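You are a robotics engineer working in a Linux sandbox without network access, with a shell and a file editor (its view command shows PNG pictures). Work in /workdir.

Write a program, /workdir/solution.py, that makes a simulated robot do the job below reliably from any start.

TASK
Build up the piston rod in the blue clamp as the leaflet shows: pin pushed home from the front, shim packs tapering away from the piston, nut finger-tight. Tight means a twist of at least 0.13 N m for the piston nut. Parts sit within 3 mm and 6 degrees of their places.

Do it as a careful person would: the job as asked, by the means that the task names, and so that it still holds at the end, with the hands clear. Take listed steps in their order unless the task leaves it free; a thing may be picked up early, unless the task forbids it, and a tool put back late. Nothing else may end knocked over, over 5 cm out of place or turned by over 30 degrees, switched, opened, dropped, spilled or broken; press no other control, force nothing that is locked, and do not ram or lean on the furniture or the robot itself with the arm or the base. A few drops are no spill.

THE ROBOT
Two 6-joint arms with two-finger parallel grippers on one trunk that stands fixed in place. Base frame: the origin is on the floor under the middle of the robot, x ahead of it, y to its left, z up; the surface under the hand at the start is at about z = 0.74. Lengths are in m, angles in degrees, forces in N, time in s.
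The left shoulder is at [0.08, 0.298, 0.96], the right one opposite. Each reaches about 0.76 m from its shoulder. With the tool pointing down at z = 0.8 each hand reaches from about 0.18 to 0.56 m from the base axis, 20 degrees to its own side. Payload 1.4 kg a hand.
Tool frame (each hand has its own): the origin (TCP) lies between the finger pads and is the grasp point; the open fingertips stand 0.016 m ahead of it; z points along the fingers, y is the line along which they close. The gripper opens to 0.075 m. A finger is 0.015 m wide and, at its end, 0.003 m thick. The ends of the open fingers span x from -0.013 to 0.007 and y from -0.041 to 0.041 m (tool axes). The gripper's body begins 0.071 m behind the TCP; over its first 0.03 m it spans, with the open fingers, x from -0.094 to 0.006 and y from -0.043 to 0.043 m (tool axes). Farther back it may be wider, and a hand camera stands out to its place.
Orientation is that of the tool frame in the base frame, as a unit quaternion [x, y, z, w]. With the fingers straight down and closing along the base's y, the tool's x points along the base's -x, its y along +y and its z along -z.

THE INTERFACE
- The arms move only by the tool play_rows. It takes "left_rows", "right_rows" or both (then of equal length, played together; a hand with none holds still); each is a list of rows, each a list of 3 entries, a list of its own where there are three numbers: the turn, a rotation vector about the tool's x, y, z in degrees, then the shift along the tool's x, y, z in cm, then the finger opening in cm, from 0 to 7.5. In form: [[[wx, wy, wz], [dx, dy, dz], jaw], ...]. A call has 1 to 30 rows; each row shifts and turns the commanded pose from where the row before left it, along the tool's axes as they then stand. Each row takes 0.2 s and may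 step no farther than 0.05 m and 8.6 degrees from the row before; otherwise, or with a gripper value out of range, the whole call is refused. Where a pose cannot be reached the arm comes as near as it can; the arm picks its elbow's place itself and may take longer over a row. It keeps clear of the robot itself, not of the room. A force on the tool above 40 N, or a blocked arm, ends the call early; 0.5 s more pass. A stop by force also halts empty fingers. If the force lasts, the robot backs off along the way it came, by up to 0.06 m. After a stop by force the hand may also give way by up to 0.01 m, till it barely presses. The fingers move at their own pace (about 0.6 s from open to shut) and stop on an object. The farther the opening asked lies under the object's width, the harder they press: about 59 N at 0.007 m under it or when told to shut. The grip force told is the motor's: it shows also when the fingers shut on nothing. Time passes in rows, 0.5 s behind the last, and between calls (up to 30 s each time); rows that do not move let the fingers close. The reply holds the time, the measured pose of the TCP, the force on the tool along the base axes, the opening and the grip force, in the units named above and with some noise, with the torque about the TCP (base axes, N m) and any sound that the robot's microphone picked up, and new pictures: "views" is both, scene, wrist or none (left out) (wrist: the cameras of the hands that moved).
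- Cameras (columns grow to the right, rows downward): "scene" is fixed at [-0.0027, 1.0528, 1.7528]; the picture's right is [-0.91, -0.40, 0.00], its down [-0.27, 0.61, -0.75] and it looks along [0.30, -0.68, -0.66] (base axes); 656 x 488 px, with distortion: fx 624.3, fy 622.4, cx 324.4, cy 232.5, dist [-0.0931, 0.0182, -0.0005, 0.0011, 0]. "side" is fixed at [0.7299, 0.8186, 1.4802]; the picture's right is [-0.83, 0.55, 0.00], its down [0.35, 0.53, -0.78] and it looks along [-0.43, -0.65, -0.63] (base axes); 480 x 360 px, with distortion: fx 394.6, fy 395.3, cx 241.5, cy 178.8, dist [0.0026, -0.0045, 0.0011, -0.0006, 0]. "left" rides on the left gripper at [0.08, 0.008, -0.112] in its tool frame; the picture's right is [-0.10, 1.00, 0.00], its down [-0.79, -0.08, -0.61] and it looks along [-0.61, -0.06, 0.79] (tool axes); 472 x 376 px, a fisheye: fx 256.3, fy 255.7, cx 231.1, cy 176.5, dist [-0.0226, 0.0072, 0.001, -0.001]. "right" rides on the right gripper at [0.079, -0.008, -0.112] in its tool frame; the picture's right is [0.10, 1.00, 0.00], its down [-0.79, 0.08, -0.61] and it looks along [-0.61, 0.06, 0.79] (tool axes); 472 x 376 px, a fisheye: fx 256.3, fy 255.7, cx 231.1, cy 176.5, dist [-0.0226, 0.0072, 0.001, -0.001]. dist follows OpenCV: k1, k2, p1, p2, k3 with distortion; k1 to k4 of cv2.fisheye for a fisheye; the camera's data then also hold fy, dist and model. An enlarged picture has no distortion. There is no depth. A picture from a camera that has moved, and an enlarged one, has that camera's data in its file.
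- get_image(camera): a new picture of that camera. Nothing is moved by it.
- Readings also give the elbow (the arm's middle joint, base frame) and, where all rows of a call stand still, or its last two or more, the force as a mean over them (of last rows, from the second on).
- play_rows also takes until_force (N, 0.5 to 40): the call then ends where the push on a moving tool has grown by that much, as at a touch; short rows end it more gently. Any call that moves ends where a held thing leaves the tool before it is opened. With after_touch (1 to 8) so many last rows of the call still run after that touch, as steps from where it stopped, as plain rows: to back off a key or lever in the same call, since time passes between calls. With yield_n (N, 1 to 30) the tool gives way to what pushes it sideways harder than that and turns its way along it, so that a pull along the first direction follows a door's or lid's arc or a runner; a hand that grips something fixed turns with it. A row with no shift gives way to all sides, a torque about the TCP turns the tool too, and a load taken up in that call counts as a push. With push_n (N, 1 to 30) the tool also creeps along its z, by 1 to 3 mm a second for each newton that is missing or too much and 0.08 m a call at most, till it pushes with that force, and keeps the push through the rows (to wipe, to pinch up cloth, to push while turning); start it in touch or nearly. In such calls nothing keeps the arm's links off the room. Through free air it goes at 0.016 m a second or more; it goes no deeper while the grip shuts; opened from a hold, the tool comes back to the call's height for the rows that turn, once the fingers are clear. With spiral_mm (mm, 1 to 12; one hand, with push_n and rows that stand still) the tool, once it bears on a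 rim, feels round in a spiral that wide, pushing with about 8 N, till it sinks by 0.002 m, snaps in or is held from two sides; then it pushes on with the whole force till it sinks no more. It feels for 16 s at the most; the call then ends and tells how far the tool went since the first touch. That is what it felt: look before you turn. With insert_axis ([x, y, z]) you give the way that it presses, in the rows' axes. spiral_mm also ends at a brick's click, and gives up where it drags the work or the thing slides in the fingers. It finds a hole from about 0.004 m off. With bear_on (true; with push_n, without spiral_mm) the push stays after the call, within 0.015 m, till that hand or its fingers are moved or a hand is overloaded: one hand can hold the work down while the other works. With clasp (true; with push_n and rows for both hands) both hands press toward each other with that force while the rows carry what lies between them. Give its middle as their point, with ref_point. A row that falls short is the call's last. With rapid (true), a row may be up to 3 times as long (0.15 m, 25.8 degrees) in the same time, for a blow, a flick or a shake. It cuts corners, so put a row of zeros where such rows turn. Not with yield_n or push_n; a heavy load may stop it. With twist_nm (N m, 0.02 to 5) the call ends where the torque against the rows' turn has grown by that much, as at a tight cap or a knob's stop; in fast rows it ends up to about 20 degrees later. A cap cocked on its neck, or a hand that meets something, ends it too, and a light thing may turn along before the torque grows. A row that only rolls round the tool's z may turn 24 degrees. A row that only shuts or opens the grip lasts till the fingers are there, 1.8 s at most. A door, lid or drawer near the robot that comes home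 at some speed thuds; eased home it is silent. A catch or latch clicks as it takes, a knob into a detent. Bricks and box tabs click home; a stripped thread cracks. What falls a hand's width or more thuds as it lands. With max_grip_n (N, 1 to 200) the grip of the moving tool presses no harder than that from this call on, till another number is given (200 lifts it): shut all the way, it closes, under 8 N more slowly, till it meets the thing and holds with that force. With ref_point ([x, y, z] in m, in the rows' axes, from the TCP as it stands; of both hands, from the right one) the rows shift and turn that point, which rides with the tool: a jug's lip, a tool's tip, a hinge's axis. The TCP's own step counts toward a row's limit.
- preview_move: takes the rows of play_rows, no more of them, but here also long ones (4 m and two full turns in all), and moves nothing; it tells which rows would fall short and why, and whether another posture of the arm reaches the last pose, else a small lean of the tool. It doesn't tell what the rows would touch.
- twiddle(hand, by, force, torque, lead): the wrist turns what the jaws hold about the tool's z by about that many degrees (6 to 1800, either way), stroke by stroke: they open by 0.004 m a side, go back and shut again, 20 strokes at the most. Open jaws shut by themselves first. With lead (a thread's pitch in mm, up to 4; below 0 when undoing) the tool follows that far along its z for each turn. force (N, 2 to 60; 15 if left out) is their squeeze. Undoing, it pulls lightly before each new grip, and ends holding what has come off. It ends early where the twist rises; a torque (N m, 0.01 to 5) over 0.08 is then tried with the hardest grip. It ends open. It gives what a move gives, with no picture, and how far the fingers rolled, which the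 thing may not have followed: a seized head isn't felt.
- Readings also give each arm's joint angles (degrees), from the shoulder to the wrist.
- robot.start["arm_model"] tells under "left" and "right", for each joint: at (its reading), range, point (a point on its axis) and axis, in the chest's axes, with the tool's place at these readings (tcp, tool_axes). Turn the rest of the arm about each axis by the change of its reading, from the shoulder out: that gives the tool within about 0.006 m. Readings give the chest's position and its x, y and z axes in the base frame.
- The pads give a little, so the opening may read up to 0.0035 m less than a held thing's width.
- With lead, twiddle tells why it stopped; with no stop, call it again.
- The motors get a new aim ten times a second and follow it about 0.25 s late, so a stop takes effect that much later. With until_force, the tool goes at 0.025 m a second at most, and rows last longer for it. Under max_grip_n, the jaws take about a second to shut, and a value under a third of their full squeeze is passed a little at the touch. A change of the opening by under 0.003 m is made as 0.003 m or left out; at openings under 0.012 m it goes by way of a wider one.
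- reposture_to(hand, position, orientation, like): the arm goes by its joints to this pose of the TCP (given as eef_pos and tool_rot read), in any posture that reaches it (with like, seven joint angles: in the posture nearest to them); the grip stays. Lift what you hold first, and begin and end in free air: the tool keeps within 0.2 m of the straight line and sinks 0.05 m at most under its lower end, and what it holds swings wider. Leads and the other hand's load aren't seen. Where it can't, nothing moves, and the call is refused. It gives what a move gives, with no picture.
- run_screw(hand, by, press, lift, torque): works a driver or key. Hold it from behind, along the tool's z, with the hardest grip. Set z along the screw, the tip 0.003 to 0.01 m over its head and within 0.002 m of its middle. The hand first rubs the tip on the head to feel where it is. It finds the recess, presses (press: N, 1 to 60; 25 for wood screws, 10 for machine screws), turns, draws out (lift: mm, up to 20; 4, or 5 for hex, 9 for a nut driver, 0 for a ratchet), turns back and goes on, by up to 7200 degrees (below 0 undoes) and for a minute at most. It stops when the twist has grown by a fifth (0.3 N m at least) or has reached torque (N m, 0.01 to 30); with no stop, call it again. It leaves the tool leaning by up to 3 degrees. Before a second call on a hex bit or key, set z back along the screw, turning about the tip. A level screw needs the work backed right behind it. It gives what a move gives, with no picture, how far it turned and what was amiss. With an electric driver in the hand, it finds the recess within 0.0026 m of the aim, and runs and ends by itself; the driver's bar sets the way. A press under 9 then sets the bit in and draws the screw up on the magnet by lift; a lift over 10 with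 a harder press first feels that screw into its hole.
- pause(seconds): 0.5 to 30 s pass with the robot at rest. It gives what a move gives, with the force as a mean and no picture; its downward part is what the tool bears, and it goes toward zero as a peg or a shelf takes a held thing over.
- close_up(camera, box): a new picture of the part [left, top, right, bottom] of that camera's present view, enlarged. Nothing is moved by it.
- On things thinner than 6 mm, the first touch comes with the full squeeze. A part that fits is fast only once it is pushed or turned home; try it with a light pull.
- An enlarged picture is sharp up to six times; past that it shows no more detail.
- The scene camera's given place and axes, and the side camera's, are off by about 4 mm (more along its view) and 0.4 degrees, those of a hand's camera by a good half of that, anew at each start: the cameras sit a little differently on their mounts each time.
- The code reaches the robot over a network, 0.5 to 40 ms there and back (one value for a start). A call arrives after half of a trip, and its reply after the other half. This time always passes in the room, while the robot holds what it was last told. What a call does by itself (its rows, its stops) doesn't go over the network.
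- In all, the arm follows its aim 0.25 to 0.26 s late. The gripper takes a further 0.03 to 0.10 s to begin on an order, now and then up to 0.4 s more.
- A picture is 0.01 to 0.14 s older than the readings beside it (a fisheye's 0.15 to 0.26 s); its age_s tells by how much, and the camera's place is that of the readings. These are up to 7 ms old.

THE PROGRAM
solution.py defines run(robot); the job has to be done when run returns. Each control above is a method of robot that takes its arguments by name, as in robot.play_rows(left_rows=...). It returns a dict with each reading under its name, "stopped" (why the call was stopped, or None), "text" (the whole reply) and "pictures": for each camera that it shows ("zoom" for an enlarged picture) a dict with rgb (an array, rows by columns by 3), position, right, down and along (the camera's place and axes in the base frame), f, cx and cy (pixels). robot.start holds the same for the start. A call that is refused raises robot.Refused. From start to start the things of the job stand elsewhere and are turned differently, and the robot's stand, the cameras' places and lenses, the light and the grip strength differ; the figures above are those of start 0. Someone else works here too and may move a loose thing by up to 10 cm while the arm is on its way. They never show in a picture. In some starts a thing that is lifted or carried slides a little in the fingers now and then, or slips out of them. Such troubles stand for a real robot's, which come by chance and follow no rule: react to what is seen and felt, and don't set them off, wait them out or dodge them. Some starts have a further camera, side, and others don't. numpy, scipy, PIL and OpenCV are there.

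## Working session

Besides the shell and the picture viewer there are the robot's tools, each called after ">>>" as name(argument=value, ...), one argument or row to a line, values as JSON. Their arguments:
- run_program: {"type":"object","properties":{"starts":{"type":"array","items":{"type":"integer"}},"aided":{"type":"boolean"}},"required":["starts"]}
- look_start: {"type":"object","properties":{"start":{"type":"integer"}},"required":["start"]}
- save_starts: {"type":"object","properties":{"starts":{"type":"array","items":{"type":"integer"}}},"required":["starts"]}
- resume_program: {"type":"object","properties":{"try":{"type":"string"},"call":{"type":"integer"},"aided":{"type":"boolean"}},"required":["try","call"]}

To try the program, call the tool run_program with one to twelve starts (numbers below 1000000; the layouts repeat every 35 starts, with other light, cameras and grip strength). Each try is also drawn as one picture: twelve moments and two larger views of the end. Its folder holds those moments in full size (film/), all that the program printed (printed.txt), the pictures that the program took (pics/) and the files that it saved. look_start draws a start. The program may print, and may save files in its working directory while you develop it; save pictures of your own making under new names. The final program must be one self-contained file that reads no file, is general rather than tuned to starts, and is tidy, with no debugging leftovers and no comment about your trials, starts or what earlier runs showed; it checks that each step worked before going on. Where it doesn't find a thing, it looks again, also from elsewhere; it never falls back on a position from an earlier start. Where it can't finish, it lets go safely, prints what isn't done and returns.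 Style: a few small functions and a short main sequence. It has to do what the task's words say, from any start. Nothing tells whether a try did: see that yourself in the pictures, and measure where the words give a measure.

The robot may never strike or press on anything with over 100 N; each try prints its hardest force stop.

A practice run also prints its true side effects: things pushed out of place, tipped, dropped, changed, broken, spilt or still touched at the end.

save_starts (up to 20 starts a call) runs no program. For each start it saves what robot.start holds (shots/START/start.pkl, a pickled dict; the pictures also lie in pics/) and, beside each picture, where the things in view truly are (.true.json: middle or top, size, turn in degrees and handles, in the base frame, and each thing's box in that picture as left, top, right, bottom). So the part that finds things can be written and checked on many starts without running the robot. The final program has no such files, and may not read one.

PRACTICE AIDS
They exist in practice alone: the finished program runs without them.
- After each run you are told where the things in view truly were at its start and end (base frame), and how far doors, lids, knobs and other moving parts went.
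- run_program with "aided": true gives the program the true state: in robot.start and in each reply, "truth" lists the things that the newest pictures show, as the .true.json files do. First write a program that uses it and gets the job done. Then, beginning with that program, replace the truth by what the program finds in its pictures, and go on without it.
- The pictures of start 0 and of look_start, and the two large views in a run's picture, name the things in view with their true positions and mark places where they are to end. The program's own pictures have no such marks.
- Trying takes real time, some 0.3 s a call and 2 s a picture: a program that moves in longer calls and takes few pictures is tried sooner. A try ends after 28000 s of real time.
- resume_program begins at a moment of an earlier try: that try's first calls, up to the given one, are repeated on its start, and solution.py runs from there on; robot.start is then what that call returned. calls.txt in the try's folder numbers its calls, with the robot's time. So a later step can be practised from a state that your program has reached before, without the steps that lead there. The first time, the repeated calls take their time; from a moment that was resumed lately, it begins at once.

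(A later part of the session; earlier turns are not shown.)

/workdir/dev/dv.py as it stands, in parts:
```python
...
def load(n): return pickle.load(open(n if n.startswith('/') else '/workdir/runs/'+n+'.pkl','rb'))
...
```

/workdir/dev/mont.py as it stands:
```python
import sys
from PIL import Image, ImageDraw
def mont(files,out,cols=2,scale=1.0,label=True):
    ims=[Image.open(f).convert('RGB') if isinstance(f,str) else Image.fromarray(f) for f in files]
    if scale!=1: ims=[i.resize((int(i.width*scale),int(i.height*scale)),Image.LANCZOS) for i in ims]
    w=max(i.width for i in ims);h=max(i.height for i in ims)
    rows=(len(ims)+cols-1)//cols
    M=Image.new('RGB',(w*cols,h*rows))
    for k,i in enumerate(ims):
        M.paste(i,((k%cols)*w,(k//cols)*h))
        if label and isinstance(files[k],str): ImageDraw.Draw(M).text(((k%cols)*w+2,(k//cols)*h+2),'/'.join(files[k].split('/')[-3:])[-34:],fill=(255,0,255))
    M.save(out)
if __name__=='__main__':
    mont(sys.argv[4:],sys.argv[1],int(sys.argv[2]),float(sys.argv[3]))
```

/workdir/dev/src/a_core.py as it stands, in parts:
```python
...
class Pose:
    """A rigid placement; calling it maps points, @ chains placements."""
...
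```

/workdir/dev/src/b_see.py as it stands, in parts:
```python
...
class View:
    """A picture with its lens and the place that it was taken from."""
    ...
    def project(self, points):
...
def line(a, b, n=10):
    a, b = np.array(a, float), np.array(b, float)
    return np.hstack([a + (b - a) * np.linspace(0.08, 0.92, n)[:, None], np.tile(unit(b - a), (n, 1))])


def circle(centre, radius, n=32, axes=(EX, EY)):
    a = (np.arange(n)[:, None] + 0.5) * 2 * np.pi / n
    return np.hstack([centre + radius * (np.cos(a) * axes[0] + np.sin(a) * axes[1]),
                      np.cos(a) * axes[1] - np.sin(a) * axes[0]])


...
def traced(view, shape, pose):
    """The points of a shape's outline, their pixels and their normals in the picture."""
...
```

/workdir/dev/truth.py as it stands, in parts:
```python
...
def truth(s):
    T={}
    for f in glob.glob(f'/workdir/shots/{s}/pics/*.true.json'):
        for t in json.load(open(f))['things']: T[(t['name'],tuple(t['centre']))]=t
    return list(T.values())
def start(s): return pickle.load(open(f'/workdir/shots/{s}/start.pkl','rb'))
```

```bash
cd /workdir/dev; cat src/a_core.py src/b_see.py src/c_shapes.py; cat dv.py
```

```text
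"""Builds up the valved piston rod in the blue clamp."""
import itertools

import cv2
import numpy as np
from scipy.optimize import least_squares

TABLE = 0.74
EX, EY, UP = np.eye(3)
norm = np.linalg.norm


class Trouble(Exception):
    """A step could not be done."""


# ---------------------------------------------------------------- geometry

def unit(v):
    return v / norm(v, axis=-1, keepdims=True)


def turn(vector):
    """Rotation matrix of a rotation vector in degrees."""
    return cv2.Rodrigues(np.radians(np.asarray(vector, float)))[0]


def turn_of(R):
    """Rotation vector, in degrees, of a rotation matrix."""
    sine = np.array([R[2, 1] - R[1, 2], R[0, 2] - R[2, 0], R[1, 0] - R[0, 1]]) / 2
    return np.degrees(sine / (norm(sine) + 1e-15) * np.arctan2(norm(sine), (np.trace(R) - 1) / 2))


def bearing(v):
    return np.degrees(np.arctan2(v[1], v[0]))


def level(p, z):
    return np.array([p[0], p[1], z])


class Pose:
    """A rigid placement; calling it maps points, @ chains placements."""

    def __init__(self, p=(0, 0, 0), R=np.eye(3)):
        self.p, self.R = np.array(p, float), R

    def __call__(self, points):
        return np.asarray(points, float) @ self.R.T + self.p

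    def __matmul__(self, other):
        return Pose(self(other.p), self.R @ other.R)

    def __add__(self, shift):
        return Pose(self.p + shift, self.R)

    @property
    def inv(self):
        return Pose(-self.R.T @ self.p, self.R.T)


def attitude(heading, lean, bank=0):
    """Fingers leaning from straight down toward a heading, hand camera underneath."""
    return turn(UP * heading) @ turn(EX * bank) @ turn(EY * -lean) @ np.diag([-1.0, 1, -1])


# -------------------------------------------------------------- kinematics

UPPER, FORE, WRIST, HAND, OFFSET, BEND = 0.264, 0.2522, 0.074, 0.1663, 0.044, 13.77
LOW, HIGH = np.array([[-140, -85, 30, -85, -85, -114], [140, 115, 172, 85, 85, 114]])


def shoulder(side):
    return np.array([0.06, 0.3 * side, 0.96])


def joints_for(side, tool):
    w = tool([-OFFSET, 0, -HAND]) - shoulder(side)
    back = turn(UP * -bearing(w))
    (u, _, v), (x, _, z) = back @ w, (back @ tool.R).T
    pitch = np.arctan2(z[0], -z[2])
    x0 = np.array([-np.cos(pitch), 0, -np.sin(pitch)])
    u, v = u - 0.02 - WRIST * np.sin(pitch), v + WRIST * np.cos(pitch)
    d = np.hypot(u, v)
    elbow, rise = np.degrees(np.arccos(np.clip(
        [(UPPER ** 2 + FORE ** 2 - d * d) / (2 * UPPER * FORE),
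         (UPPER ** 2 + d * d - FORE ** 2) / (2 * UPPER * d)], -1, 1)))
    rise += bearing((u, v))
    return np.array([bearing(w), 90 - rise, 180 + BEND - elbow,
                     rise + elbow - 90 - BEND - np.degrees(pitch),
                     np.degrees(np.arcsin(z[1])), bearing((x @ x0, x @ np.cross(z, x0)))])


def chain(side, q):
    """The tool's pose, and the shoulder, elbow and the two wrist points."""
    upper, fore, pitch, swing, roll = np.radians(
        [90 - q[1], 90 + BEND - q[1] - q[2], 180 - q[1] - q[2] - q[3], q[4], q[5]])
    base = Pose(shoulder(side), turn(UP * q[0]))
    points = base(np.cumsum([[0.02, 0, 0], [UPPER * np.cos(upper), 0, UPPER * np.sin(upper)],
                             [FORE * np.cos(fore), 0, FORE * np.sin(fore)],
                             [WRIST * np.sin(pitch), 0, -WRIST * np.cos(pitch)]], 0))
    s, c = np.sin(pitch), np.cos(pitch)
    z = np.array([s * np.cos(swing), np.sin(swing), -c * np.cos(swing)])
    x0, y0 = np.array([-c, 0, -s]), np.array([-s * np.sin(swing), np.cos(swing), c * np.sin(swing)])
    R = base.R @ np.array([x0 * np.cos(roll) + y0 * np.sin(roll), y0 * np.cos(roll) - x0 * np.sin(roll), z]).T
    return Pose(points[3] + R @ [OFFSET, 0, HAND], R), points


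# ------------------------------------------------------------------ vision

def camera_pose(picture):
    u, _, v = np.linalg.svd(np.array([picture["right"], picture["down"], picture["along"]]).T)
    return Pose(picture["position"], u @ v)


class View:
    """A picture with its lens and the place that it was taken from."""

    def __init__(self, picture, pose=None):
        self.lens, self.rgb, self.pose = picture, picture["rgb"], pose or camera_pose(picture)
        self.soft = cv2.GaussianBlur(np.sqrt(self.rgb.astype(np.float32) + 4), (0, 0), 0.9)

    def project(self, points):
        lens, c = self.lens, self.pose.inv(points)
        xy = c[..., :2] / np.maximum(c[..., 2:], 1e-3)
        r, k = norm(xy, axis=-1, keepdims=True) + 1e-9, lens.get("dist")
        if lens.get("model") == "fisheye":
            t = np.arctan(r)
            xy = xy * t * np.polyval([*k[::-1], 1], t * t) / r
        elif k is not None:
            xy = xy * np.polyval([k[1], k[0], 1], np.minimum(r, 1) ** 2)
        return xy * [lens["f"], lens.get("fy", lens["f"])] + [lens["cx"], lens["cy"]]

    def on_plane(self, pixel, z):
        """Where a pixel of an enlarged picture meets a level plane."""
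        ray = self.pose.R @ [pixel[0] - self.lens["cx"], pixel[1] - self.lens["cy"], self.lens["f"]]
        return self.pose.p + ray * (z - self.pose.p[2]) / ray[2]

    def inside(self, pixels, margin=3):
        return ((pixels > margin) & (pixels < np.array(self.rgb.shape[1::-1]) - 1 - margin)).all(-1)

    def colours(self, points):
        return sample(self.rgb, self.project(points)).astype(np.float32)


def sample(image, pixels):
    grid = pixels.reshape(-1, pixels.shape[-2], 2).astype(np.float32)
    values = cv2.remap(image, grid, None, cv2.INTER_LINEAR, borderMode=cv2.BORDER_REPLICATE)
    return values.reshape(*pixels.shape[:-1], *image.shape[2:])


# Outlines are arrays of rows [point, tangent].

def line(a, b, n=10):
    a, b = np.array(a, float), np.array(b, float)
    return np.hstack([a + (b - a) * np.linspace(0.08, 0.92, n)[:, None], np.tile(unit(b - a), (n, 1))])


def circle(centre, radius, n=32, axes=(EX, EY)):
    a = (np.arange(n)[:, None] + 0.5) * 2 * np.pi / n
    return np.hstack([centre + radius * (np.cos(a) * axes[0] + np.sin(a) * axes[1]),
                      np.cos(a) * axes[1] - np.sin(a) * axes[0]])


def polygon(corners, z, n=10):
    return np.vstack([line(level(a, z), level(b, z), n) for a, b in zip(corners, np.roll(corners, 1, 0))])


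def oblong(a, b):
    return np.array([[a, b], [-a, b], [-a, -b], [a, -b]])


def prism(corners, low, high, eye, n=10):
    """The visible edges of an upright prism with anticlockwise corners."""
    ahead = np.roll(corners, -1, 0)
    seen = ((ahead - corners)[:, ::-1] * [1, -1] * (eye[:2] - corners)).sum(1) > 0
    edges = [polygon(corners, high, n)]
    edges += [line(level(a, low), level(b, low), n) for a, b in zip(corners[seen], ahead[seen])]
    edges += [line(level(a, low), level(a, high), n) for a in corners[seen | np.roll(seen, 1)]]
    return np.vstack(edges)


def flanks(radius, low, high, eye, n=10):
    """The two silhouette lines of an upright cylinder."""
    if norm(eye[:2]) < 1.5 * radius:
        return np.zeros((0, 6))
    away = np.degrees(np.arccos(radius / norm(eye[:2])))
    feet = [turn(UP * (bearing(eye) + s * away)) @ EX * radius for s in (1, -1)]
    return np.vstack([line(level(f, low), level(f, high), n) for f in feet])


def near_side(outline, eye):
    return outline[(outline[:, :2] * (eye - outline[:, :3])[:, :2]).sum(1) > 0]


def unhidden(outline, eye, corner, opposite):
    """The part of an outline that a box does not hide."""
    start, way = outline[:, :3], eye - outline[:, :3] + 1e-12
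    a, b = (np.array(corner) + 4e-4 - start) / way, (np.array(opposite) - 4e-4 - start) / way
    return outline[np.maximum(np.minimum(a, b).max(1), 0) > np.maximum(a, b).min(1)]


def traced(view, shape, pose):
    """The points of a shape's outline, their pixels and their normals in the picture."""
    outline = shape(pose.inv(view.pose.p))
    points = pose(outline[:, :3])
    pixels = view.project(points)
    normals = unit(view.project(points + 1e-4 * outline[:, 3:] @ pose.R.T) - pixels + 1e-9)[:, ::-1] * [1, -1]
    keep = view.inside(pixels)
    return points[keep], pixels[keep], normals[keep]


def contrast(view, pixels, normals):
    return norm(sample(view.soft, pixels + normals) - sample(view.soft, pixels - normals), axis=-1)


def search(view, shape, poses, reach):
    """Of these poses, shifted across the view by up to reach, the one that lies best on edges."""
    best = (-1, poses[0])
    for pose in poses:
        points, pixels, normals = traced(view, shape, pose)
        if len(points) < 12:
            continue
        scale = view.lens["f"] / view.pose.inv(points.mean(0))[2]
        step = max(1.5, reach * scale / 22)
        shifts = np.array(list(itertools.product(np.arange(-22, 23) * step, repeat=2)))
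        shifts = shifts[norm(shifts, axis=1) <= reach * scale]
        spots, across = pixels + shifts[:, None], normals * step * 0.8
        edge = contrast(view, spots, across) - contrast(view, spots, across[:, ::-1] * [1, -1])
        scores = np.tanh(edge / 0.8).mean(1)
        if scores.max() > best[0]:
            best = scores.max(), pose + view.pose.R[:, :2] @ shifts[scores.argmax()] / scale
    return best[1]


def fit(view, shape, pose, spread, reach=5.0, prior=None):
    """Moves a shape onto the picture's edges. spread is the doubt about its turn (degrees) and
    its place (m) along its own axes. Gives the pose and the share of the outline that was met."""
    prior, share, stiff = prior or pose, 0.0, np.diag(1.0 / np.square(spread))
    for window in np.geomspace(reach, 1.6, 7):
        points, pixels, normals = traced(view, shape, pose)
        if len(points) < 12:
            return pose, 0.0
        steps = np.arange(-np.ceil(window) - 2, np.ceil(window) + 2.1, 0.5)
        edge = contrast(view, pixels[:, None] + steps[:, None] * normals[:, None], normals[:, None] * 0.7)
        left, middle, right = edge[:, :-2], edge[:, 1:-1], edge[:, 2:]
        merit = (middle > left) * (middle >= right) * np.sqrt(middle) * np.exp(-0.5 * (steps[1:-1] / window) ** 2)
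        at = np.arange(len(points)), merit.argmax(1)
        gap = steps[1:-1][at[1]] + 0.25 * (left - right)[at] / np.minimum((left - 2 * middle + right)[at], -1e-6)
        trust = np.clip((middle[at] - 0.12) / 0.4, 0, 1) * (merit[at] > 0)
        moves = [np.cross(axis, points - pose.p) * np.pi / 180 for axis in pose.R.T] + list(pose.R.T)
        J = np.array([((view.project(points + 1e-5 * m) - pixels) * normals).sum(1) * 1e5 for m in moves]).T
        home, x = prior.inv @ pose, np.zeros(6)
        for _ in range(5):
            weighted = J.T * (trust / (1 + ((gap - J @ x) / (0.4 * window)) ** 2) ** 2)
            x = np.linalg.solve(weighted @ J + stiff, weighted @ gap - stiff @ np.r_[turn_of(home.R), home.p])
        pose = pose @ Pose(x[3:], turn(x[:3]))
        share = np.mean((trust > 0.3) & (abs(gap - J @ x) < 1.3))
    return pose, share


def blob(mask):
    """The middle and the area of a mask's largest patch."""
    count, _, stats, middles = cv2.connectedComponentsWithStats(mask.astype(np.uint8))
    k = 1 + stats[1:, 4].argmax() if count > 1 else 0
    return middles[k], stats[k, 4] * (count > 1)


def is_blue(rgb):
    r, g, b = np.moveaxis(rgb.astype(float), -1, 0)
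    return (b > 1.55 * r + 6) & (b > 1.3 * g + 4)


def is_red(rgb):
    r, g, b = np.moveaxis(rgb.astype(float), -1, 0)
    return (r > 1.7 * g + 6) & (r > 1.5 * b + 6)


# ------------------------------------------------------------------ shapes

BLOCK, POCKET = np.array([0.022, 0.028, 0.060]), np.array([0.0105, 0.0125])
PIN_HEIGHT = 0.046


def clamp_shape(eye):
    """The clamp, from the middle of its foot; the pin goes in along x."""
    edges = [circle(level(bolt, 0.011), 0.00745, 16) for bolt in oblong(0.039, 0.059)]
    edges += [prism(oblong(0.05, 0.07), 0, 0.0095, eye), prism(oblong(*BLOCK[:2] - 2e-4), 0.01, BLOCK[2], eye),
              polygon(oblong(*POCKET), BLOCK[2], 6), circle([-BLOCK[0], 0, PIN_HEIGHT], 0.0049, 12, (EY, UP))]
    return unhidden(np.vstack(edges), eye, BLOCK * [-1, -1, 0], BLOCK)


def see_clamp(view, guess):
    """The clamp's pose in an enlarged picture, or None."""
    middle, area = blob(is_blue(view.rgb))
    if area < 500:
        return None
    guess = guess + (view.on_plane(middle, TABLE + 0.04) - guess(UP * 0.04))
    toward, pivot = unit(guess.p - view.pose.p), Pose(UP * 0.04)
    tries = [guess @ pivot @ Pose(guess.R.T @ toward * far, turn(guess.R.T @ toward * roll)) @ pivot.inv
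             for far in (-0.02, -0.01, 0, 0.01, 0.02) for roll in (-5, -2.5, 0, 2.5, 5)]
    pose = search(view, clamp_shape, tries, 0.006)
    for reach in (9, 4):
        pose, share = fit(view, clamp_shape, pose, [5] * 3 + [0.02] * 3, reach)
    return pose if share > 0.55 else None


import glob,pickle,sys,time
from PIL import Image
exec(''.join(open(f).read() for f in sorted(glob.glob('/workdir/dev/src/*.py'))))
from mont import mont
np.set_printoptions(precision=4,suppress=True,linewidth=200)
def load(n): return pickle.load(open(n if n.startswith('/') else '/workdir/runs/'+n+'.pkl','rb'))
def drawn(view,*pairs):
    im=(255*(view.rgb/255)**.75).astype(np.uint8)
    for k,(shape,pose) in enumerate(pairs):
        for u in traced(view,shape,pose)[1]:cv2.circle(im,(int(u[0]*16),int(u[1]*16)),15,[(255,0,0),(0,255,0),(255,255,0)][k%3],-1,shift=4)
    return im
```

```bash
cd /workdir/dev; cat lib0.py; cat cal2.py; cat truth.py; cat mont.py
```

```text
import numpy as np, pickle, cv2, time
from PIL import Image
from scipy.spatial.transform import Rotation as Rot
np.set_printoptions(precision=4,suppress=True,linewidth=200)
UP=np.array([0,0,1.])
def rot(axis,deg): return Rot.from_rotvec(np.radians(deg)*np.asarray(axis,float)).as_matrix()
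def attitude(h,t,bank=0): return rot(UP,h)@rot([1,0,0],bank)@rot([0,1,0],-t)@np.diag([1.,-1,-1])
def rv(R): return Rot.from_matrix(R).as_rotvec(degrees=True)
def project(p,X):
    c=(np.asarray(X,float)-p['position'])@np.array([p['right'],p['down'],p['along']]).T
    x,y=c[...,0]/c[...,2],c[...,1]/c[...,2];k=p.get('dist');r2=x*x+y*y
    if p.get('model')=='fisheye':
        r=np.sqrt(r2)+1e-12;t=np.arctan(r);s=t*(1+k[0]*t**2+k[1]*t**4+k[2]*t**6+k[3]*t**8)/r;x,y=x*s,y*s
    elif k is not None:
        s=1+k[0]*r2+k[1]*r2*r2;x,y=x*s+2*k[2]*x*y+k[3]*(r2+2*x*x),y*s+k[2]*(r2+2*y*y)+2*k[3]*x*y
    return np.stack([p['f']*x+p['cx'],p.get('fy',p['f'])*y+p['cy']],-1)
def ik(side,p,R):
    w=p-R[:,2]*.1663-R[:,0]*.044-[.06,.3*side,.96]
    az=np.degrees(np.arctan2(w[1],w[0]));Q=rot(UP,-az);w=Q@w;r=Q@R
    z=r[:,2];al=np.arctan2(z[0],-z[2])
    x0=np.array([-np.cos(al),0,-np.sin(al)])
    roll=np.arctan2(r[:,0]@np.cross(z,x0),r[:,0]@x0)
    u,v=w[0]-.02-.074*np.sin(al),w[2]+.074*np.cos(al)
    d=np.hypot(u,v);a,b=.264,.2522
    inner=np.degrees(np.arccos(np.clip((a*a+b*b-d*d)/(2*a*b),-1,1)))
    el=np.degrees(np.arctan2(v,u)+np.arccos(np.clip((a*a+d*d-b*b)/(2*a*d),-1,1)))
    return np.array([az,90-el,193.77-inner,el+inner-103.77-np.degrees(al),np.degrees(np.arcsin(z[1])),np.degrees(roll)])
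def fk(side,q):
    el,fore=np.radians([90-q[1],103.77-q[1]-q[2]]);al=fore+np.radians(76.23-q[3]);be,ro=np.radians(q[4:])
    u=.02+.264*np.cos(el)+.2522*np.cos(fore)+.074*np.sin(al);v=.264*np.sin(el)+.2522*np.sin(fore)-.074*np.cos(al)
    z=np.array([np.sin(al)*np.cos(be),np.sin(be),-np.cos(al)*np.cos(be)]);x0=np.array([-np.cos(al),0,-np.sin(al)])
    x=x0*np.cos(ro)+np.cross(z,x0)*np.sin(ro);Q=rot(UP,q[0]);R=Q@np.array([x,np.cross(z,x),z]).T
    return Q@[u,0,v]+[.06,.3*side,.96]+R[:,2]*.1663+R[:,0]*.044,R
LO=np.array([-140,-85,30,-85,-85,-115]);HI=np.array([140,115,170,85,85,115])
class Arm:
    def __init__(s,robot,name):
        s.robot,s.name=robot,name;s.side=1 if name=='left' else -1;s.read(robot.start);s.cp,s.cR=s.p.copy(),s.R.copy();s.jaw=s.w
        pic=robot.start['pictures'].get(name) or robot.get_image(camera=name)['pictures'][name]
        s.pic=pic;s.cam_p=s.R.T@(pic['position']-s.p);s.cam_R=s.R.T@np.array([pic['right'],pic['down'],pic['along']]).T
    def read(s,r):
        n=s.name;s.r=r;s.p=np.array(r[n+'_eef_pos']);s.R=Rot.from_quat(r[n+'_tool_rot']).as_matrix();s.w=r[n+'_grip_width'];s.F=np.array(r[n+'_contact_force']);s.T=np.array(r[n+'_torque'])
    def play(s,rows,**k):
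        r=s.robot.play_rows(**{s.name+'_rows':rows},**k);s.read(r)
        if r['stopped']: print('STOPPED',r['stopped'])
        x=[l for l in r['text'].split('\n') if not l.startswith(('left_','right_','chest','t:','left joints','right joints'))]
        if x: print('TEXT',x)
        return r
    def go(s,p=None,R=None,jaw=None,step=.03,turn=7,hold=0,joint=True,base='measured',**k):
        p0,R0=(s.p,s.R) if base=='measured' else (s.cp,s.cR)
        p=p0 if p is None else np.array(p,float);R=R0 if R is None else R
        if jaw is not None:s.jaw=jaw
        q0,q1=ik(s.side,p0,R0),ik(s.side,p,R)
        if (q1<LO).any() or (q1>HI).any(): print('UNREACHABLE',p,q1);return
        w=rv(R0.T@R);d=p-p0;n=max(1,int(np.ceil(max(np.linalg.norm(d)/step,np.linalg.norm(w)/turn))))
        while True:
            P=[fk(s.side,q0+(q1-q0)*i/n) if joint else (p0+d*i/n,R0@Rot.from_rotvec(w*i/n,degrees=True).as_matrix()) for i in range(n+1)]
            P[0]=(p0,R0);P[-1]=(p,R)
            rows=[[rv(a[1].T@b[1]).tolist(),(a[1].T@(b[0]-a[0])*100).tolist(),s.jaw*100] for a,b in zip(P,P[1:])]
            if all(np.linalg.norm(r[0])<8.4 and np.linalg.norm(r[1])<4.8 for r in rows):break
            n+=1
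        rows+=[[[0,0,0],[0,0,0],s.jaw*100]]*hold
        for i in range(0,len(rows),30):
            r=s.play(rows[i:i+30],**k)
            if r['stopped']:break
        s.cp,s.cR=(s.p.copy(),s.R.copy()) if r['stopped'] else (p.copy(),R.copy());return r
    def show(s,tag=''):
        print(tag,s.name,'t',s.r['t'],'p',s.p,'err',((s.p-s.cp)*1000).round(1),'rot',rv(s.R@s.cR.T).round(2),'F',s.F,'T',s.T,'w',s.w,s.r[s.name+'_grasp_force'],s.r[s.name+'_joint angles'])
    def cam(s):
        A=s.R@s.cam_R
        return dict(s.pic,position=s.p+s.R@s.cam_p,right=A[:,0],down=A[:,1],along=A[:,2])
def save(name,p,**extra):
    Image.fromarray(p['rgb']).save(name+'.png');pickle.dump(dict(p,**extra),open(name+'.pkl','wb'))
def zoom(robot,name,cam,X,half,arm=None):
    c=arm.cam() if arm else robot.start['pictures'][cam]
    u,v=project(c,X);h=c['f']*half/np.linalg.norm(np.array(X)-c['position']);H,W=c['rgb'].shape[:2]
    box=[int(max(0,u-h*W/H)),int(max(0,v-h)),int(min(W,u+h*W/H)),int(min(H,v+h))]
    try: r=robot.close_up(camera=cam,box=box)
    except robot.Refused as e: print(name,box,'refused',e);return
    p=r['pictures']['zoom'];print(name,box,p['f'],p['cx'],p['cy'],p['rgb'].shape)
    save(name,p,**(dict(tp=arm.p,tR=arm.R,w=arm.w) if arm else {}),truth=r.get('truth'));return p
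def snap(robot,name,arm):
    r=robot.get_image(camera=arm.name);p=r['pictures'][arm.name];save(name,p,tp=arm.p,tR=arm.R,w=arm.w,truth=r.get('truth'));return p
from dv import *
D=pickle.load(open('cal1.pkl','rb'))
def levers(side,q):
    tool,pts=chain(side,q);out=turn(UP*q[0])@EX;cg=tool([-OFFSET,0,-.12])
    return np.array([0,(cg-pts[0])@out+(pts[1]-pts[0])@out,(cg-pts[1])@out,(cg-pts[2])@out,tool.R[2,2]*0+np.cross(cg-pts[3],-UP)@np.cross(tool.R[:,2],np.cross(out,UP))/np.cos(np.radians(q[4])),0])
def model(side,q,x,use):
    dq=x[:6]*use[0]+levers(side,q)*x[6:12]*use[1]+x[30:36]*use[4]*(q-[0,30,90,40,0,0])/100
    t=chain(side,q+dq)[0]
    return Pose(x[18:21]*.001*use[3]+shoulder(side),turn(x[21:24]*use[3]))@Pose(-shoulder(side))@t@Pose(x[12:15]*.001*use[2],turn(x[15:18]*use[2]))
for use in([1,0,0,0,0],[1,0,1,0,0],[1,1,1,0,0],[1,1,1,1,0],[1,1,1,1,1]):
  print(use)
  for (s,side),obs in D.items():
    obs=[[Pose(*a) for a in o] for o in obs];Q=[joints_for(side,o[0]) for o in obs];rel=[o[0].inv@o[2] for o in obs];C0=np.mean([o[2].p for o in obs],0)
    def res(x):
        C=Pose([C0[0]+x[24]*.001,C0[1]+x[25]*.001,TABLE],turn(UP*x[26]));r=[]
        for q,m in zip(Q,rel):
            e=C.inv@model(side,q,x,use)@m;r.append(np.r_[e(UP*.03)*1000-UP*30,turn_of(e.R)*4])
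        return np.r_[np.ravel(r),x*np.r_[[.1]*6,[.1]*6,[.2]*3,[1]*3,[.1]*3,[.2]*3,.01,.01,.01,0,0,0,[.3]*6]]
    x=least_squares(res,np.zeros(36),loss='soft_l1').x;r=res(x)[:-36].reshape(-1,6)
    print(s,side,np.sqrt((r**2).mean(0)).round(1),*([x[:6].round(1),x[7:11].round(1),x[12:18].round(1),x[18:24].round(1),(C0[:2]*1000+x[24:26]).round(0),x[26].round(1)] if use[4]==0 and use[1] else []))
import json,glob,pickle
def truth(s):
    T={}
    for f in glob.glob(f'/workdir/shots/{s}/pics/*.true.json'):
        for t in json.load(open(f))['things']: T[(t['name'],tuple(t['centre']))]=t
    return list(T.values())
def start(s): return pickle.load(open(f'/workdir/shots/{s}/start.pkl','rb'))
import sys
from PIL import Image, ImageDraw
def mont(files,out,cols=2,scale=1.0,label=True):
    ims=[Image.open(f).convert('RGB') if isinstance(f,str) else Image.fromarray(f) for f in files]
    if scale!=1: ims=[i.resize((int(i.width*scale),int(i.height*scale)),Image.LANCZOS) for i in ims]
    w=max(i.width for i in ims);h=max(i.height for i in ims)
    rows=(len(ims)+cols-1)//cols
    M=Image.new('RGB',(w*cols,h*rows))
    for k,i in enumerate(ims):
        M.paste(i,((k%cols)*w,(k//cols)*h))
        if label and isinstance(files[k],str): ImageDraw.Draw(M).text(((k%cols)*w+2,(k//cols)*h+2),'/'.join(files[k].split('/')[-3:])[-34:],fill=(255,0,255))
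    M.save(out)
if __name__=='__main__':
    mont(sys.argv[4:],sys.argv[1],int(sys.argv[2]),float(sys.argv[3]))
```

```bash
cd /workdir; python3 dev/mont.py tmp/m.jpg 2 0.85 start0/pics/000_scene.png start0/pics/000_side.png start0/pics/000_left.png start0/pics/000_right.png; python3 dev/mont.py tmp/m2.jpg 4 0.58 runs/006_start0/{rod_a,rod_b,rod_c,rod_d,pin_a,pin_b,piston,nut,collar,spring,rubber,cover,seal,cl0,cl3,clhole}.png; python3 -c "
import sys; sys.path.insert(0,'dev')
from truth import *
for t in truth(0): print(t)
" | cut -c1-260
```

```text
{'name': 'eyed piston rod', 'centre': [0.516, 0.453, 0.852], 'size': [0.024, 0.02, 0.204], 'yaw': -101.0, 'tilt': 0, 'foot_top_z': [0.75, 0.954], 'box': [335, 164, 402, 269]}
{'name': 'clamp pin', 'centre': [0.497, 0.355, 0.772], 'size': [0.022, 0.078, 0.022], 'yaw': -101.0, 'tilt': 0, 'foot_top_z': [0.761, 0.783], 'box': [285, 142, 307, 187]}
{'name': 'bump washer', 'centre': [0.486, -0.106, 0.763], 'size': [0.038, 0.038, 0.003], 'yaw': -54.0, 'tilt': 0, 'foot_top_z': [0.762, 0.765], 'box': [41, 172, 57, 187]}
{'name': 'bump rubber', 'centre': [0.287, 0.233, 0.755], 'size': [0.036, 0.036, 0.03], 'yaw': -47.0, 'tilt': 0, 'foot_top_z': [0.74, 0.77], 'box': [183, 18, 212, 46]}
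{'name': 'end cover', 'centre': [0.366, 0.159, 0.746], 'size': [0.046, 0.046, 0.012], 'yaw': 50.0, 'tilt': 0, 'foot_top_z': [0.74, 0.752], 'box': [138, 78, 171, 110]}
{'name': 'seal head', 'centre': [0.673, 0.283, 0.751], 'size': [0.04, 0.04, 0.022], 'yaw': 22.0, 'tilt': 0, 'foot_top_z': [0.74, 0.762], 'box': [241, 222, 261, 242]}
{'name': 'rod seal', 'centre': [0.314, 0.071, 0.744], 'size': [0.026, 0.026, 0.009], 'yaw': -46.0, 'tilt': 0, 'foot_top_z': [0.74, 0.749], 'box': [84, 62, 105, 83]}
{'name': 'seal keeper', 'centre': [0.411, -0.249, 0.763], 'size': [0.032, 0.032, 0.003], 'yaw': -54.0, 'tilt': 0, 'foot_top_z': [0.762, 0.765], 'box': [-10, 151, 1, 164]}
{'name': 'top-out spring', 'centre': [0.327, 0.471, 0.755], 'size': [0.023, 0.023, 0.03], 'yaw': 113.0, 'tilt': 0, 'foot_top_z': [0.74, 0.77], 'box': [357, 47, 383, 70]}
{'name': 'spring collar', 'centre': [0.311, 0.351, 0.744], 'size': [0.028, 0.028, 0.009], 'yaw': -98.0, 'tilt': 0, 'foot_top_z': [0.74, 0.749], 'box': [277, 32, 301, 54]}
{'name': 'stop plate', 'centre': [0.512, -0.265, 0.764], 'size': [0.03, 0.03, 0.004], 'yaw': -54.0, 'tilt': 0, 'foot_top_z': [0.762, 0.766], 'box': [7, 189, 16, 199]}
{'name': 'small shim pack', 'centre': [0.528, -0.164, 0.763], 'size': [0.023, 0.023, 0.002], 'yaw': -54.0, 'tilt': 0, 'foot_top_z': [0.762, 0.764], 'box': [36, 193, 45, 201]}
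{'name': 'large shim pack', 'centre': [0.454, -0.307, 0.763], 'size': [0.035, 0.035, 0.002], 'yaw': -54.0, 'tilt': 0, 'foot_top_z': [0.762, 0.764], 'box': [-13, 169, -3, 182]}
{'name': 'banded piston', 'centre': [0.388, 0.3, 0.747], 'size': [0.04, 0.04, 0.014], 'yaw': 71.0, 'tilt': 0, 'foot_top_z': [0.74, 0.754], 'box': [240, 82, 270, 113]}
{'name': 'large shim pack', 'centre': [0.47, -0.206, 0.763], 'size': [0.035, 0.035, 0.002], 'yaw': -54.0, 'tilt': 0, 'foot_top_z': [0.762, 0.764], 'box': [11, 171, 23, 184]}
{'name': 'medium shim pack', 'centre': [0.369, -0.19, 0.763], 'size': [0.028, 0.028, 0.002], 'yaw': -54.0, 'tilt': 0, 'foot_top_z': [0.762, 0.764], 'box': [-5, 130, 6, 144]}
```

View /workdir/tmp/m.jpg

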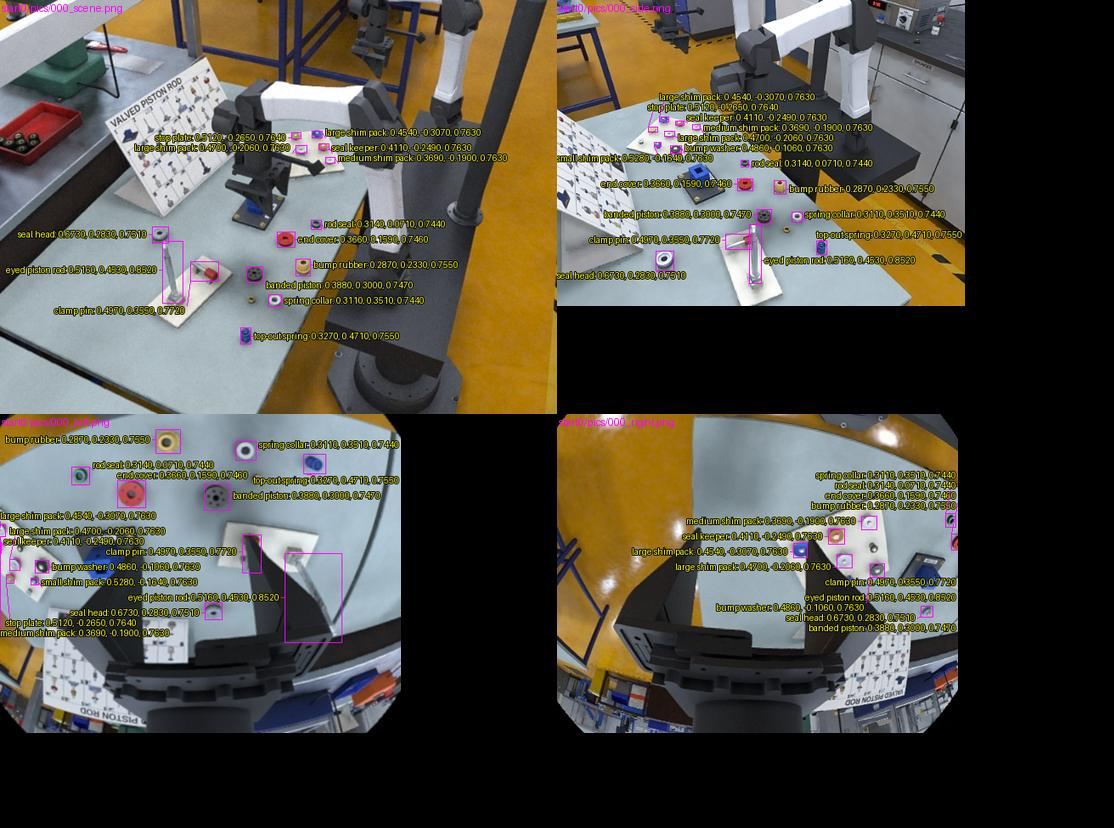

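View /workdir/tmp/m2.jpg

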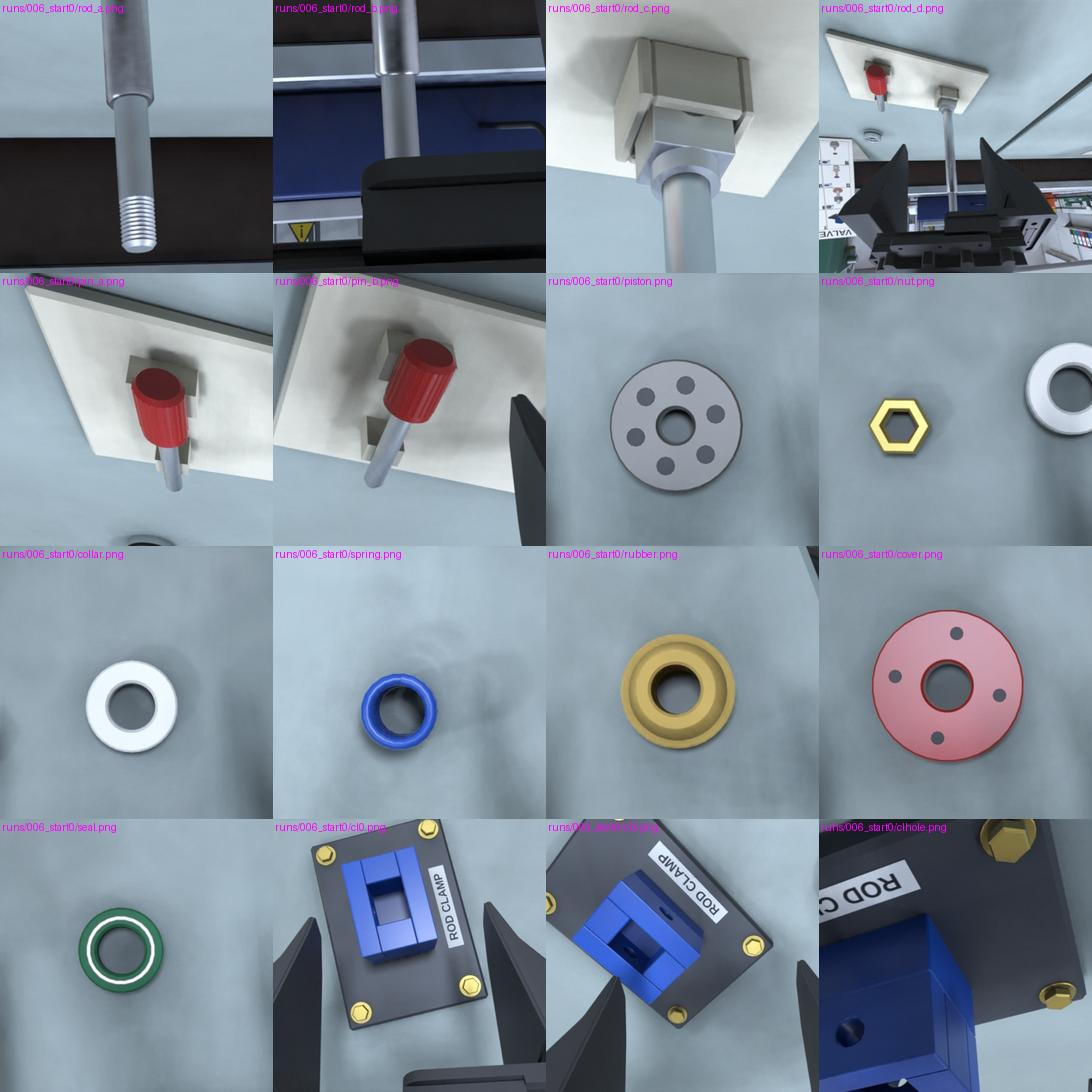

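```bash
cd /workdir; cat dev/e3.py; ls runs/007_start0 | head -80 | tr '\n' ' '; python3 dev/mont.py tmp/m.jpg 4 0.58 runs/007_start{0,1,10,16}/{left,right}_tips.png; python3 dev/mont.py tmp/m2.jpg 4 0.42 shots/{1,2,3,4,5,6,7,8,14,16,25,33}/pics/000_scene.png
```

```text
def feasible(side,p,R):
    q=ik(side,p,R);return (q>LO+2).all() and (q<HI-2).all()
def run(robot):
    L,Rr=Arm(robot,'left'),Arm(robot,'right')
    sc=robot.start['pictures']['scene']
    if abs(sc['position'][1]-1.0528)<.001:
        Rr.go([.25,-.45,1.0],attitude(150,-20))
        for name,ax in(('y',1),('x',0)):
            best=None
            for P in([.35,.15,1.05],[.4,.1,1.05],[.3,.2,1.1],[.4,.2,1.12]):
                v=sc['position']-P;v/=np.linalg.norm(v)
                for sg in(1,-1):
                    for a in range(0,360,10):
                        z=np.cross(v,UP);z=rot(v,a)@z/np.linalg.norm(z)
                        R=np.array([np.cross(sg*v,z),sg*v,z]).T if ax==1 else np.array([sg*v,np.cross(z,sg*v),z]).T
                        if feasible(1,np.array(P),R) and z[2]<.3:
                            c=abs(ik(1,np.array(P),R)[3:]).max()
                            if best is None or c<best[0]:best=(c,np.array(P),R)
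            L.go(best[1],best[2],jaw=.03,hold=3);L.show()
            zoom(robot,'side_'+name,'scene',L.p-L.R[:,2]*.1,.16);zoom(robot,'tip_'+name,'scene',L.p-L.R[:,2]*.03,.055)
            pickle.dump((L.p,L.R,L.w),open(f'pose_{name}.pkl','wb'))
    xs=np.arange(.25,.7,.002);ys=np.arange(-.2,.25,.002);G=np.stack([*np.meshgrid(xs,ys,indexing='ij'),np.full((len(xs),len(ys)),0.785)],-1);m=0
    for p in robot.start['pictures'].values():
        uv=project(p,G).astype(np.float32);im=cv2.remap(p['rgb'],uv[...,0],uv[...,1],1).astype(float)
        m=m+cv2.blur(((im[...,2]>1.8*im[...,0])&(im[...,2]>1.4*im[...,1])&(im[...,2]>40)).astype(np.float32),(25,29))
    C=G.reshape(-1,3)[np.argmax(m)];print('clamp',C);C[2]=.765
    rng=np.random.default_rng(1)
    for A,B in((L,Rr),(Rr,L)):
        B.go(B.p+[0,0,.04],attitude(180,-20));B.go([.25,.5*B.side,1.04],attitude(180+40*B.side,-30))
        A.go(A.p+[0,0,.04],attitude(180,-25),jaw=.075,hold=2)
        zoom(robot,f'{A.name}_tips',A.name,A.p+A.R[:,2]*.016,.055,A)
        Q=[]
        while len(Q)<22:
            P=np.array([rng.uniform(.2,.6),rng.uniform(-.1,.35)*A.side,rng.uniform(.85,1.05)]);R=attitude(rng.uniform(0,360),rng.uniform(-45,55),rng.uniform(-15,15))
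            c=(R@A.cam_R).T@(C-P-R@A.cam_p)
            if c[2]<.15 or np.linalg.norm(c)>.40 or abs(c[0]/c[2])>.35 or not -.45<c[1]/c[2]<.02 or not feasible(A.side,P,R):continue
            if A.side==1 and P[2]<1.01 and max(P[1]+.05,(P-R[:,2]*.2)[1])>C[1]+.12:continue
            Q.append((P,R))
        Q.sort(key=lambda a:ik(A.side,*a)[5])
        for k,(P,R) in enumerate(Q):
            if A.side==1:
                def high(P,R):
                    for dz in np.arange(max(0,1.03-P[2]),-.001,-.01):
                        if feasible(1,P+[0,0,dz],R):return P+[0,0,dz]
                    return P
                A.go(high(A.p,A.R),A.R);A.go(high(P,R),R,step=.045,turn=8)
            A.go(P,R,hold=2,step=.045,turn=8)
            zoom(robot,f'{A.name}{k:02}',A.name,C,.095,A)
        A.go(A.p+[0,0,.03])
calls.txt film film.png left00.pkl left00.png left01.pkl left01.png left02.pkl left02.png left03.pkl left03.png left04.pkl left04.png left05.pkl left05.png left06.pkl left06.png left07.pkl left07.png left08.pkl left08.png left09.pkl left09.png left10.pkl left10.png left11.pkl left11.png left12.pkl left12.png left13.pkl left13.png left14.pkl left14.png left15.pkl left15.png left16.pkl left16.png left17.pkl left17.png left18.pkl left18.png left19.pkl left19.png left20.pkl left20.png left21.pkl left21.png left_tips.pkl left_tips.png pics pose_x.pkl pose_y.pkl printed.txt right00.pkl right00.png right01.pkl right01.png right02.pkl right02.png right03.pkl right03.png right04.pkl right04.png right05.pkl right05.png right06.pkl right06.png right07.pkl right07.png right08.pkl right08.png right09.pkl right09.png right10.pkl right10.png right11.pkl right11.png right12.pkl right12.png right13.pkl 
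```

View /workdir/tmp/m.jpg

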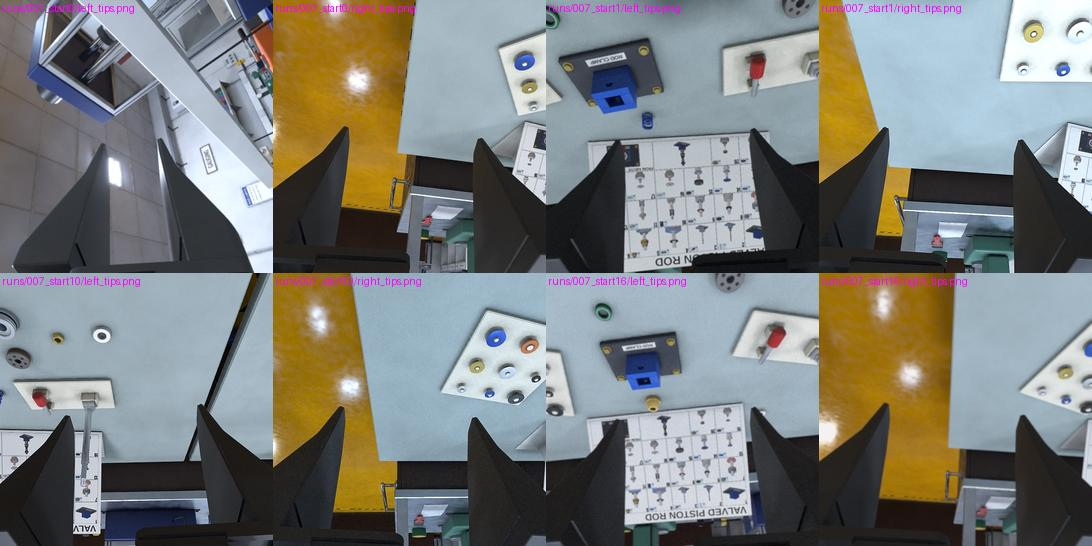

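View /workdir/tmp/m2.jpg

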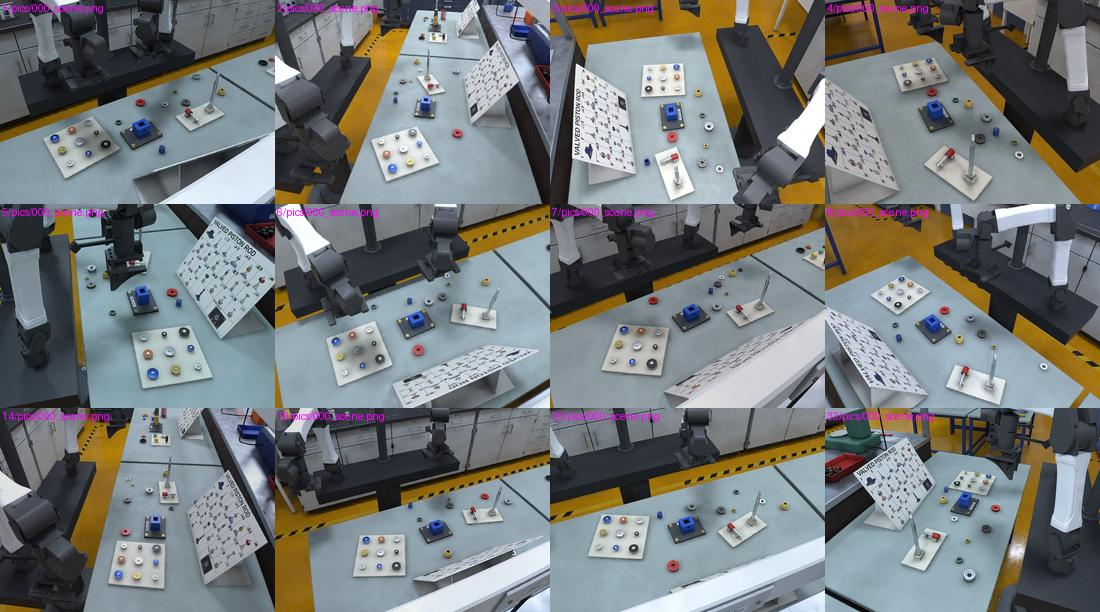

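```bash
cd /workdir/dev; cat > t_tips.py <<'E'
from dv import *
from scipy.spatial.transform import Rotation
def fingers_shape(w):
    def shape(eye):
        e=[]
        for s in(1,-1):
            e+=[line([-.005,s*w/2,.016],[-.020,s*w/2,-.001]),line([.007,s*w/2,.016],[-.005,s*w/2,.016],6),line([.007,s*w/2,.016],[.007,s*(w/2+.003),.016],4),line([.007,s*(w/2+.003),.016],[.007,s*(w/2+.006),-.005])]
        return np.vstack(e)
    return shape
ims=[]
for s in(0,1,10,16):
  for n in('left','right'):
    p=load(f'007_start{s}/{n}_tips');v=View(p);T=Pose(p['tp'],p['tR'])
    if s not in(0,10) or n=='left' and s==0:continue
    print(p['f'],p['w'])
    for sg in(1,-1):
        u=v.project(T([.007,sg*p['w']/2,.016])).astype(int)
        im=cv2.resize((255*(v.rgb/255)**.5).astype(np.uint8)[u[1]-20:u[1]+70,u[0]-45:u[0]+45],None,fx=4,fy=4,interpolation=cv2.INTER_CUBIC)
        for a in traced(v,fingers_shape(p['w']),T)[1]:
            cv2.circle(im,tuple((((a-[u[0]-45,u[1]-20])+.5)*4).astype(int)),1,(255,0,0),-1)
        ims.append(im)
mont(ims,'../tmp/m.jpg',3)
E
python3 t_tips.py; cat ../runs/007_start0/calls.txt | head -8 | cut -c1-250; python3 -c "
import pickle
s=pickle.load(open('../shots/0/start.pkl','rb'))
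print({k:v for k,v in s.items() if k not in('pictures','arm_model','text')}); print({k:v for k,v in s['pictures']['left'].items() if k!='rgb'})"
```

```text
436.2 0.075
435.4 0.0749
436.2 0.0749
1 1.8 s play_rows
2 6.7 s play_rows
3 6.8 s close_up
4 7.0 s close_up
5 11.0 s play_rows
6 11.1 s close_up
7 11.3 s close_up
8 13.1 s play_rows
{'stopped': None, 't': 0.0, 'left_eef_pos': [0.3425, 0.2651, 0.981], 'left_tool_rot': [0.0, 1.0, 0.002, 0.0], 'left_contact_force': [-0.3, -0.5, -0.3], 'left_torque': [-0.02, 0.02, 0.02], 'left_grip_width': 0.075, 'left_grasp_force': 0.0, 'left_joint angles': [6.2, 12.3, 0.0, 90.7, 77.0, 90.2, 6.3], 'left_elbow': [0.1361, 0.2919, 1.2181], 'right_eef_pos': [0.2933, -0.4121, 0.9805], 'right_tool_rot': [0.002, 1.0, -0.005, 0.002], 'right_contact_force': [0.2, -1.3, 0.6], 'right_torque': [0.0, -0.02, 0.03], 'right_grip_width': 0.075, 'right_grasp_force': 0.1, 'right_joint angles': [-21.8, 5.5, 0.0, 98.6, 75.5, 90.5, -21.5], 'right_elbow': [0.102, -0.3171, 1.223], 'chest position': [-0.0, 0.0, 0.96], 'chest axes': [[1.0, -0.0002, 0.0], [0.0002, 1.0, 0.0], [0.0, 0.0, 1.0]]}
{'position': array([0.2634, 0.2719, 1.0931]), 'right': array([0.0958, 0.9954, 0.0049]), 'down': array([ 0.7873, -0.0788,  0.6115]), 'along': array([ 0.609 , -0.0547, -0.7912]), 'f': 256.3, 'cx': 231.1, 'cy': 176.5, 'fy': 255.7, 'dist': array([-0.0226,  0.0072,  0.001 , -0.001 ]), 'model': 'fisheye', 'age_s': 0.25}
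```

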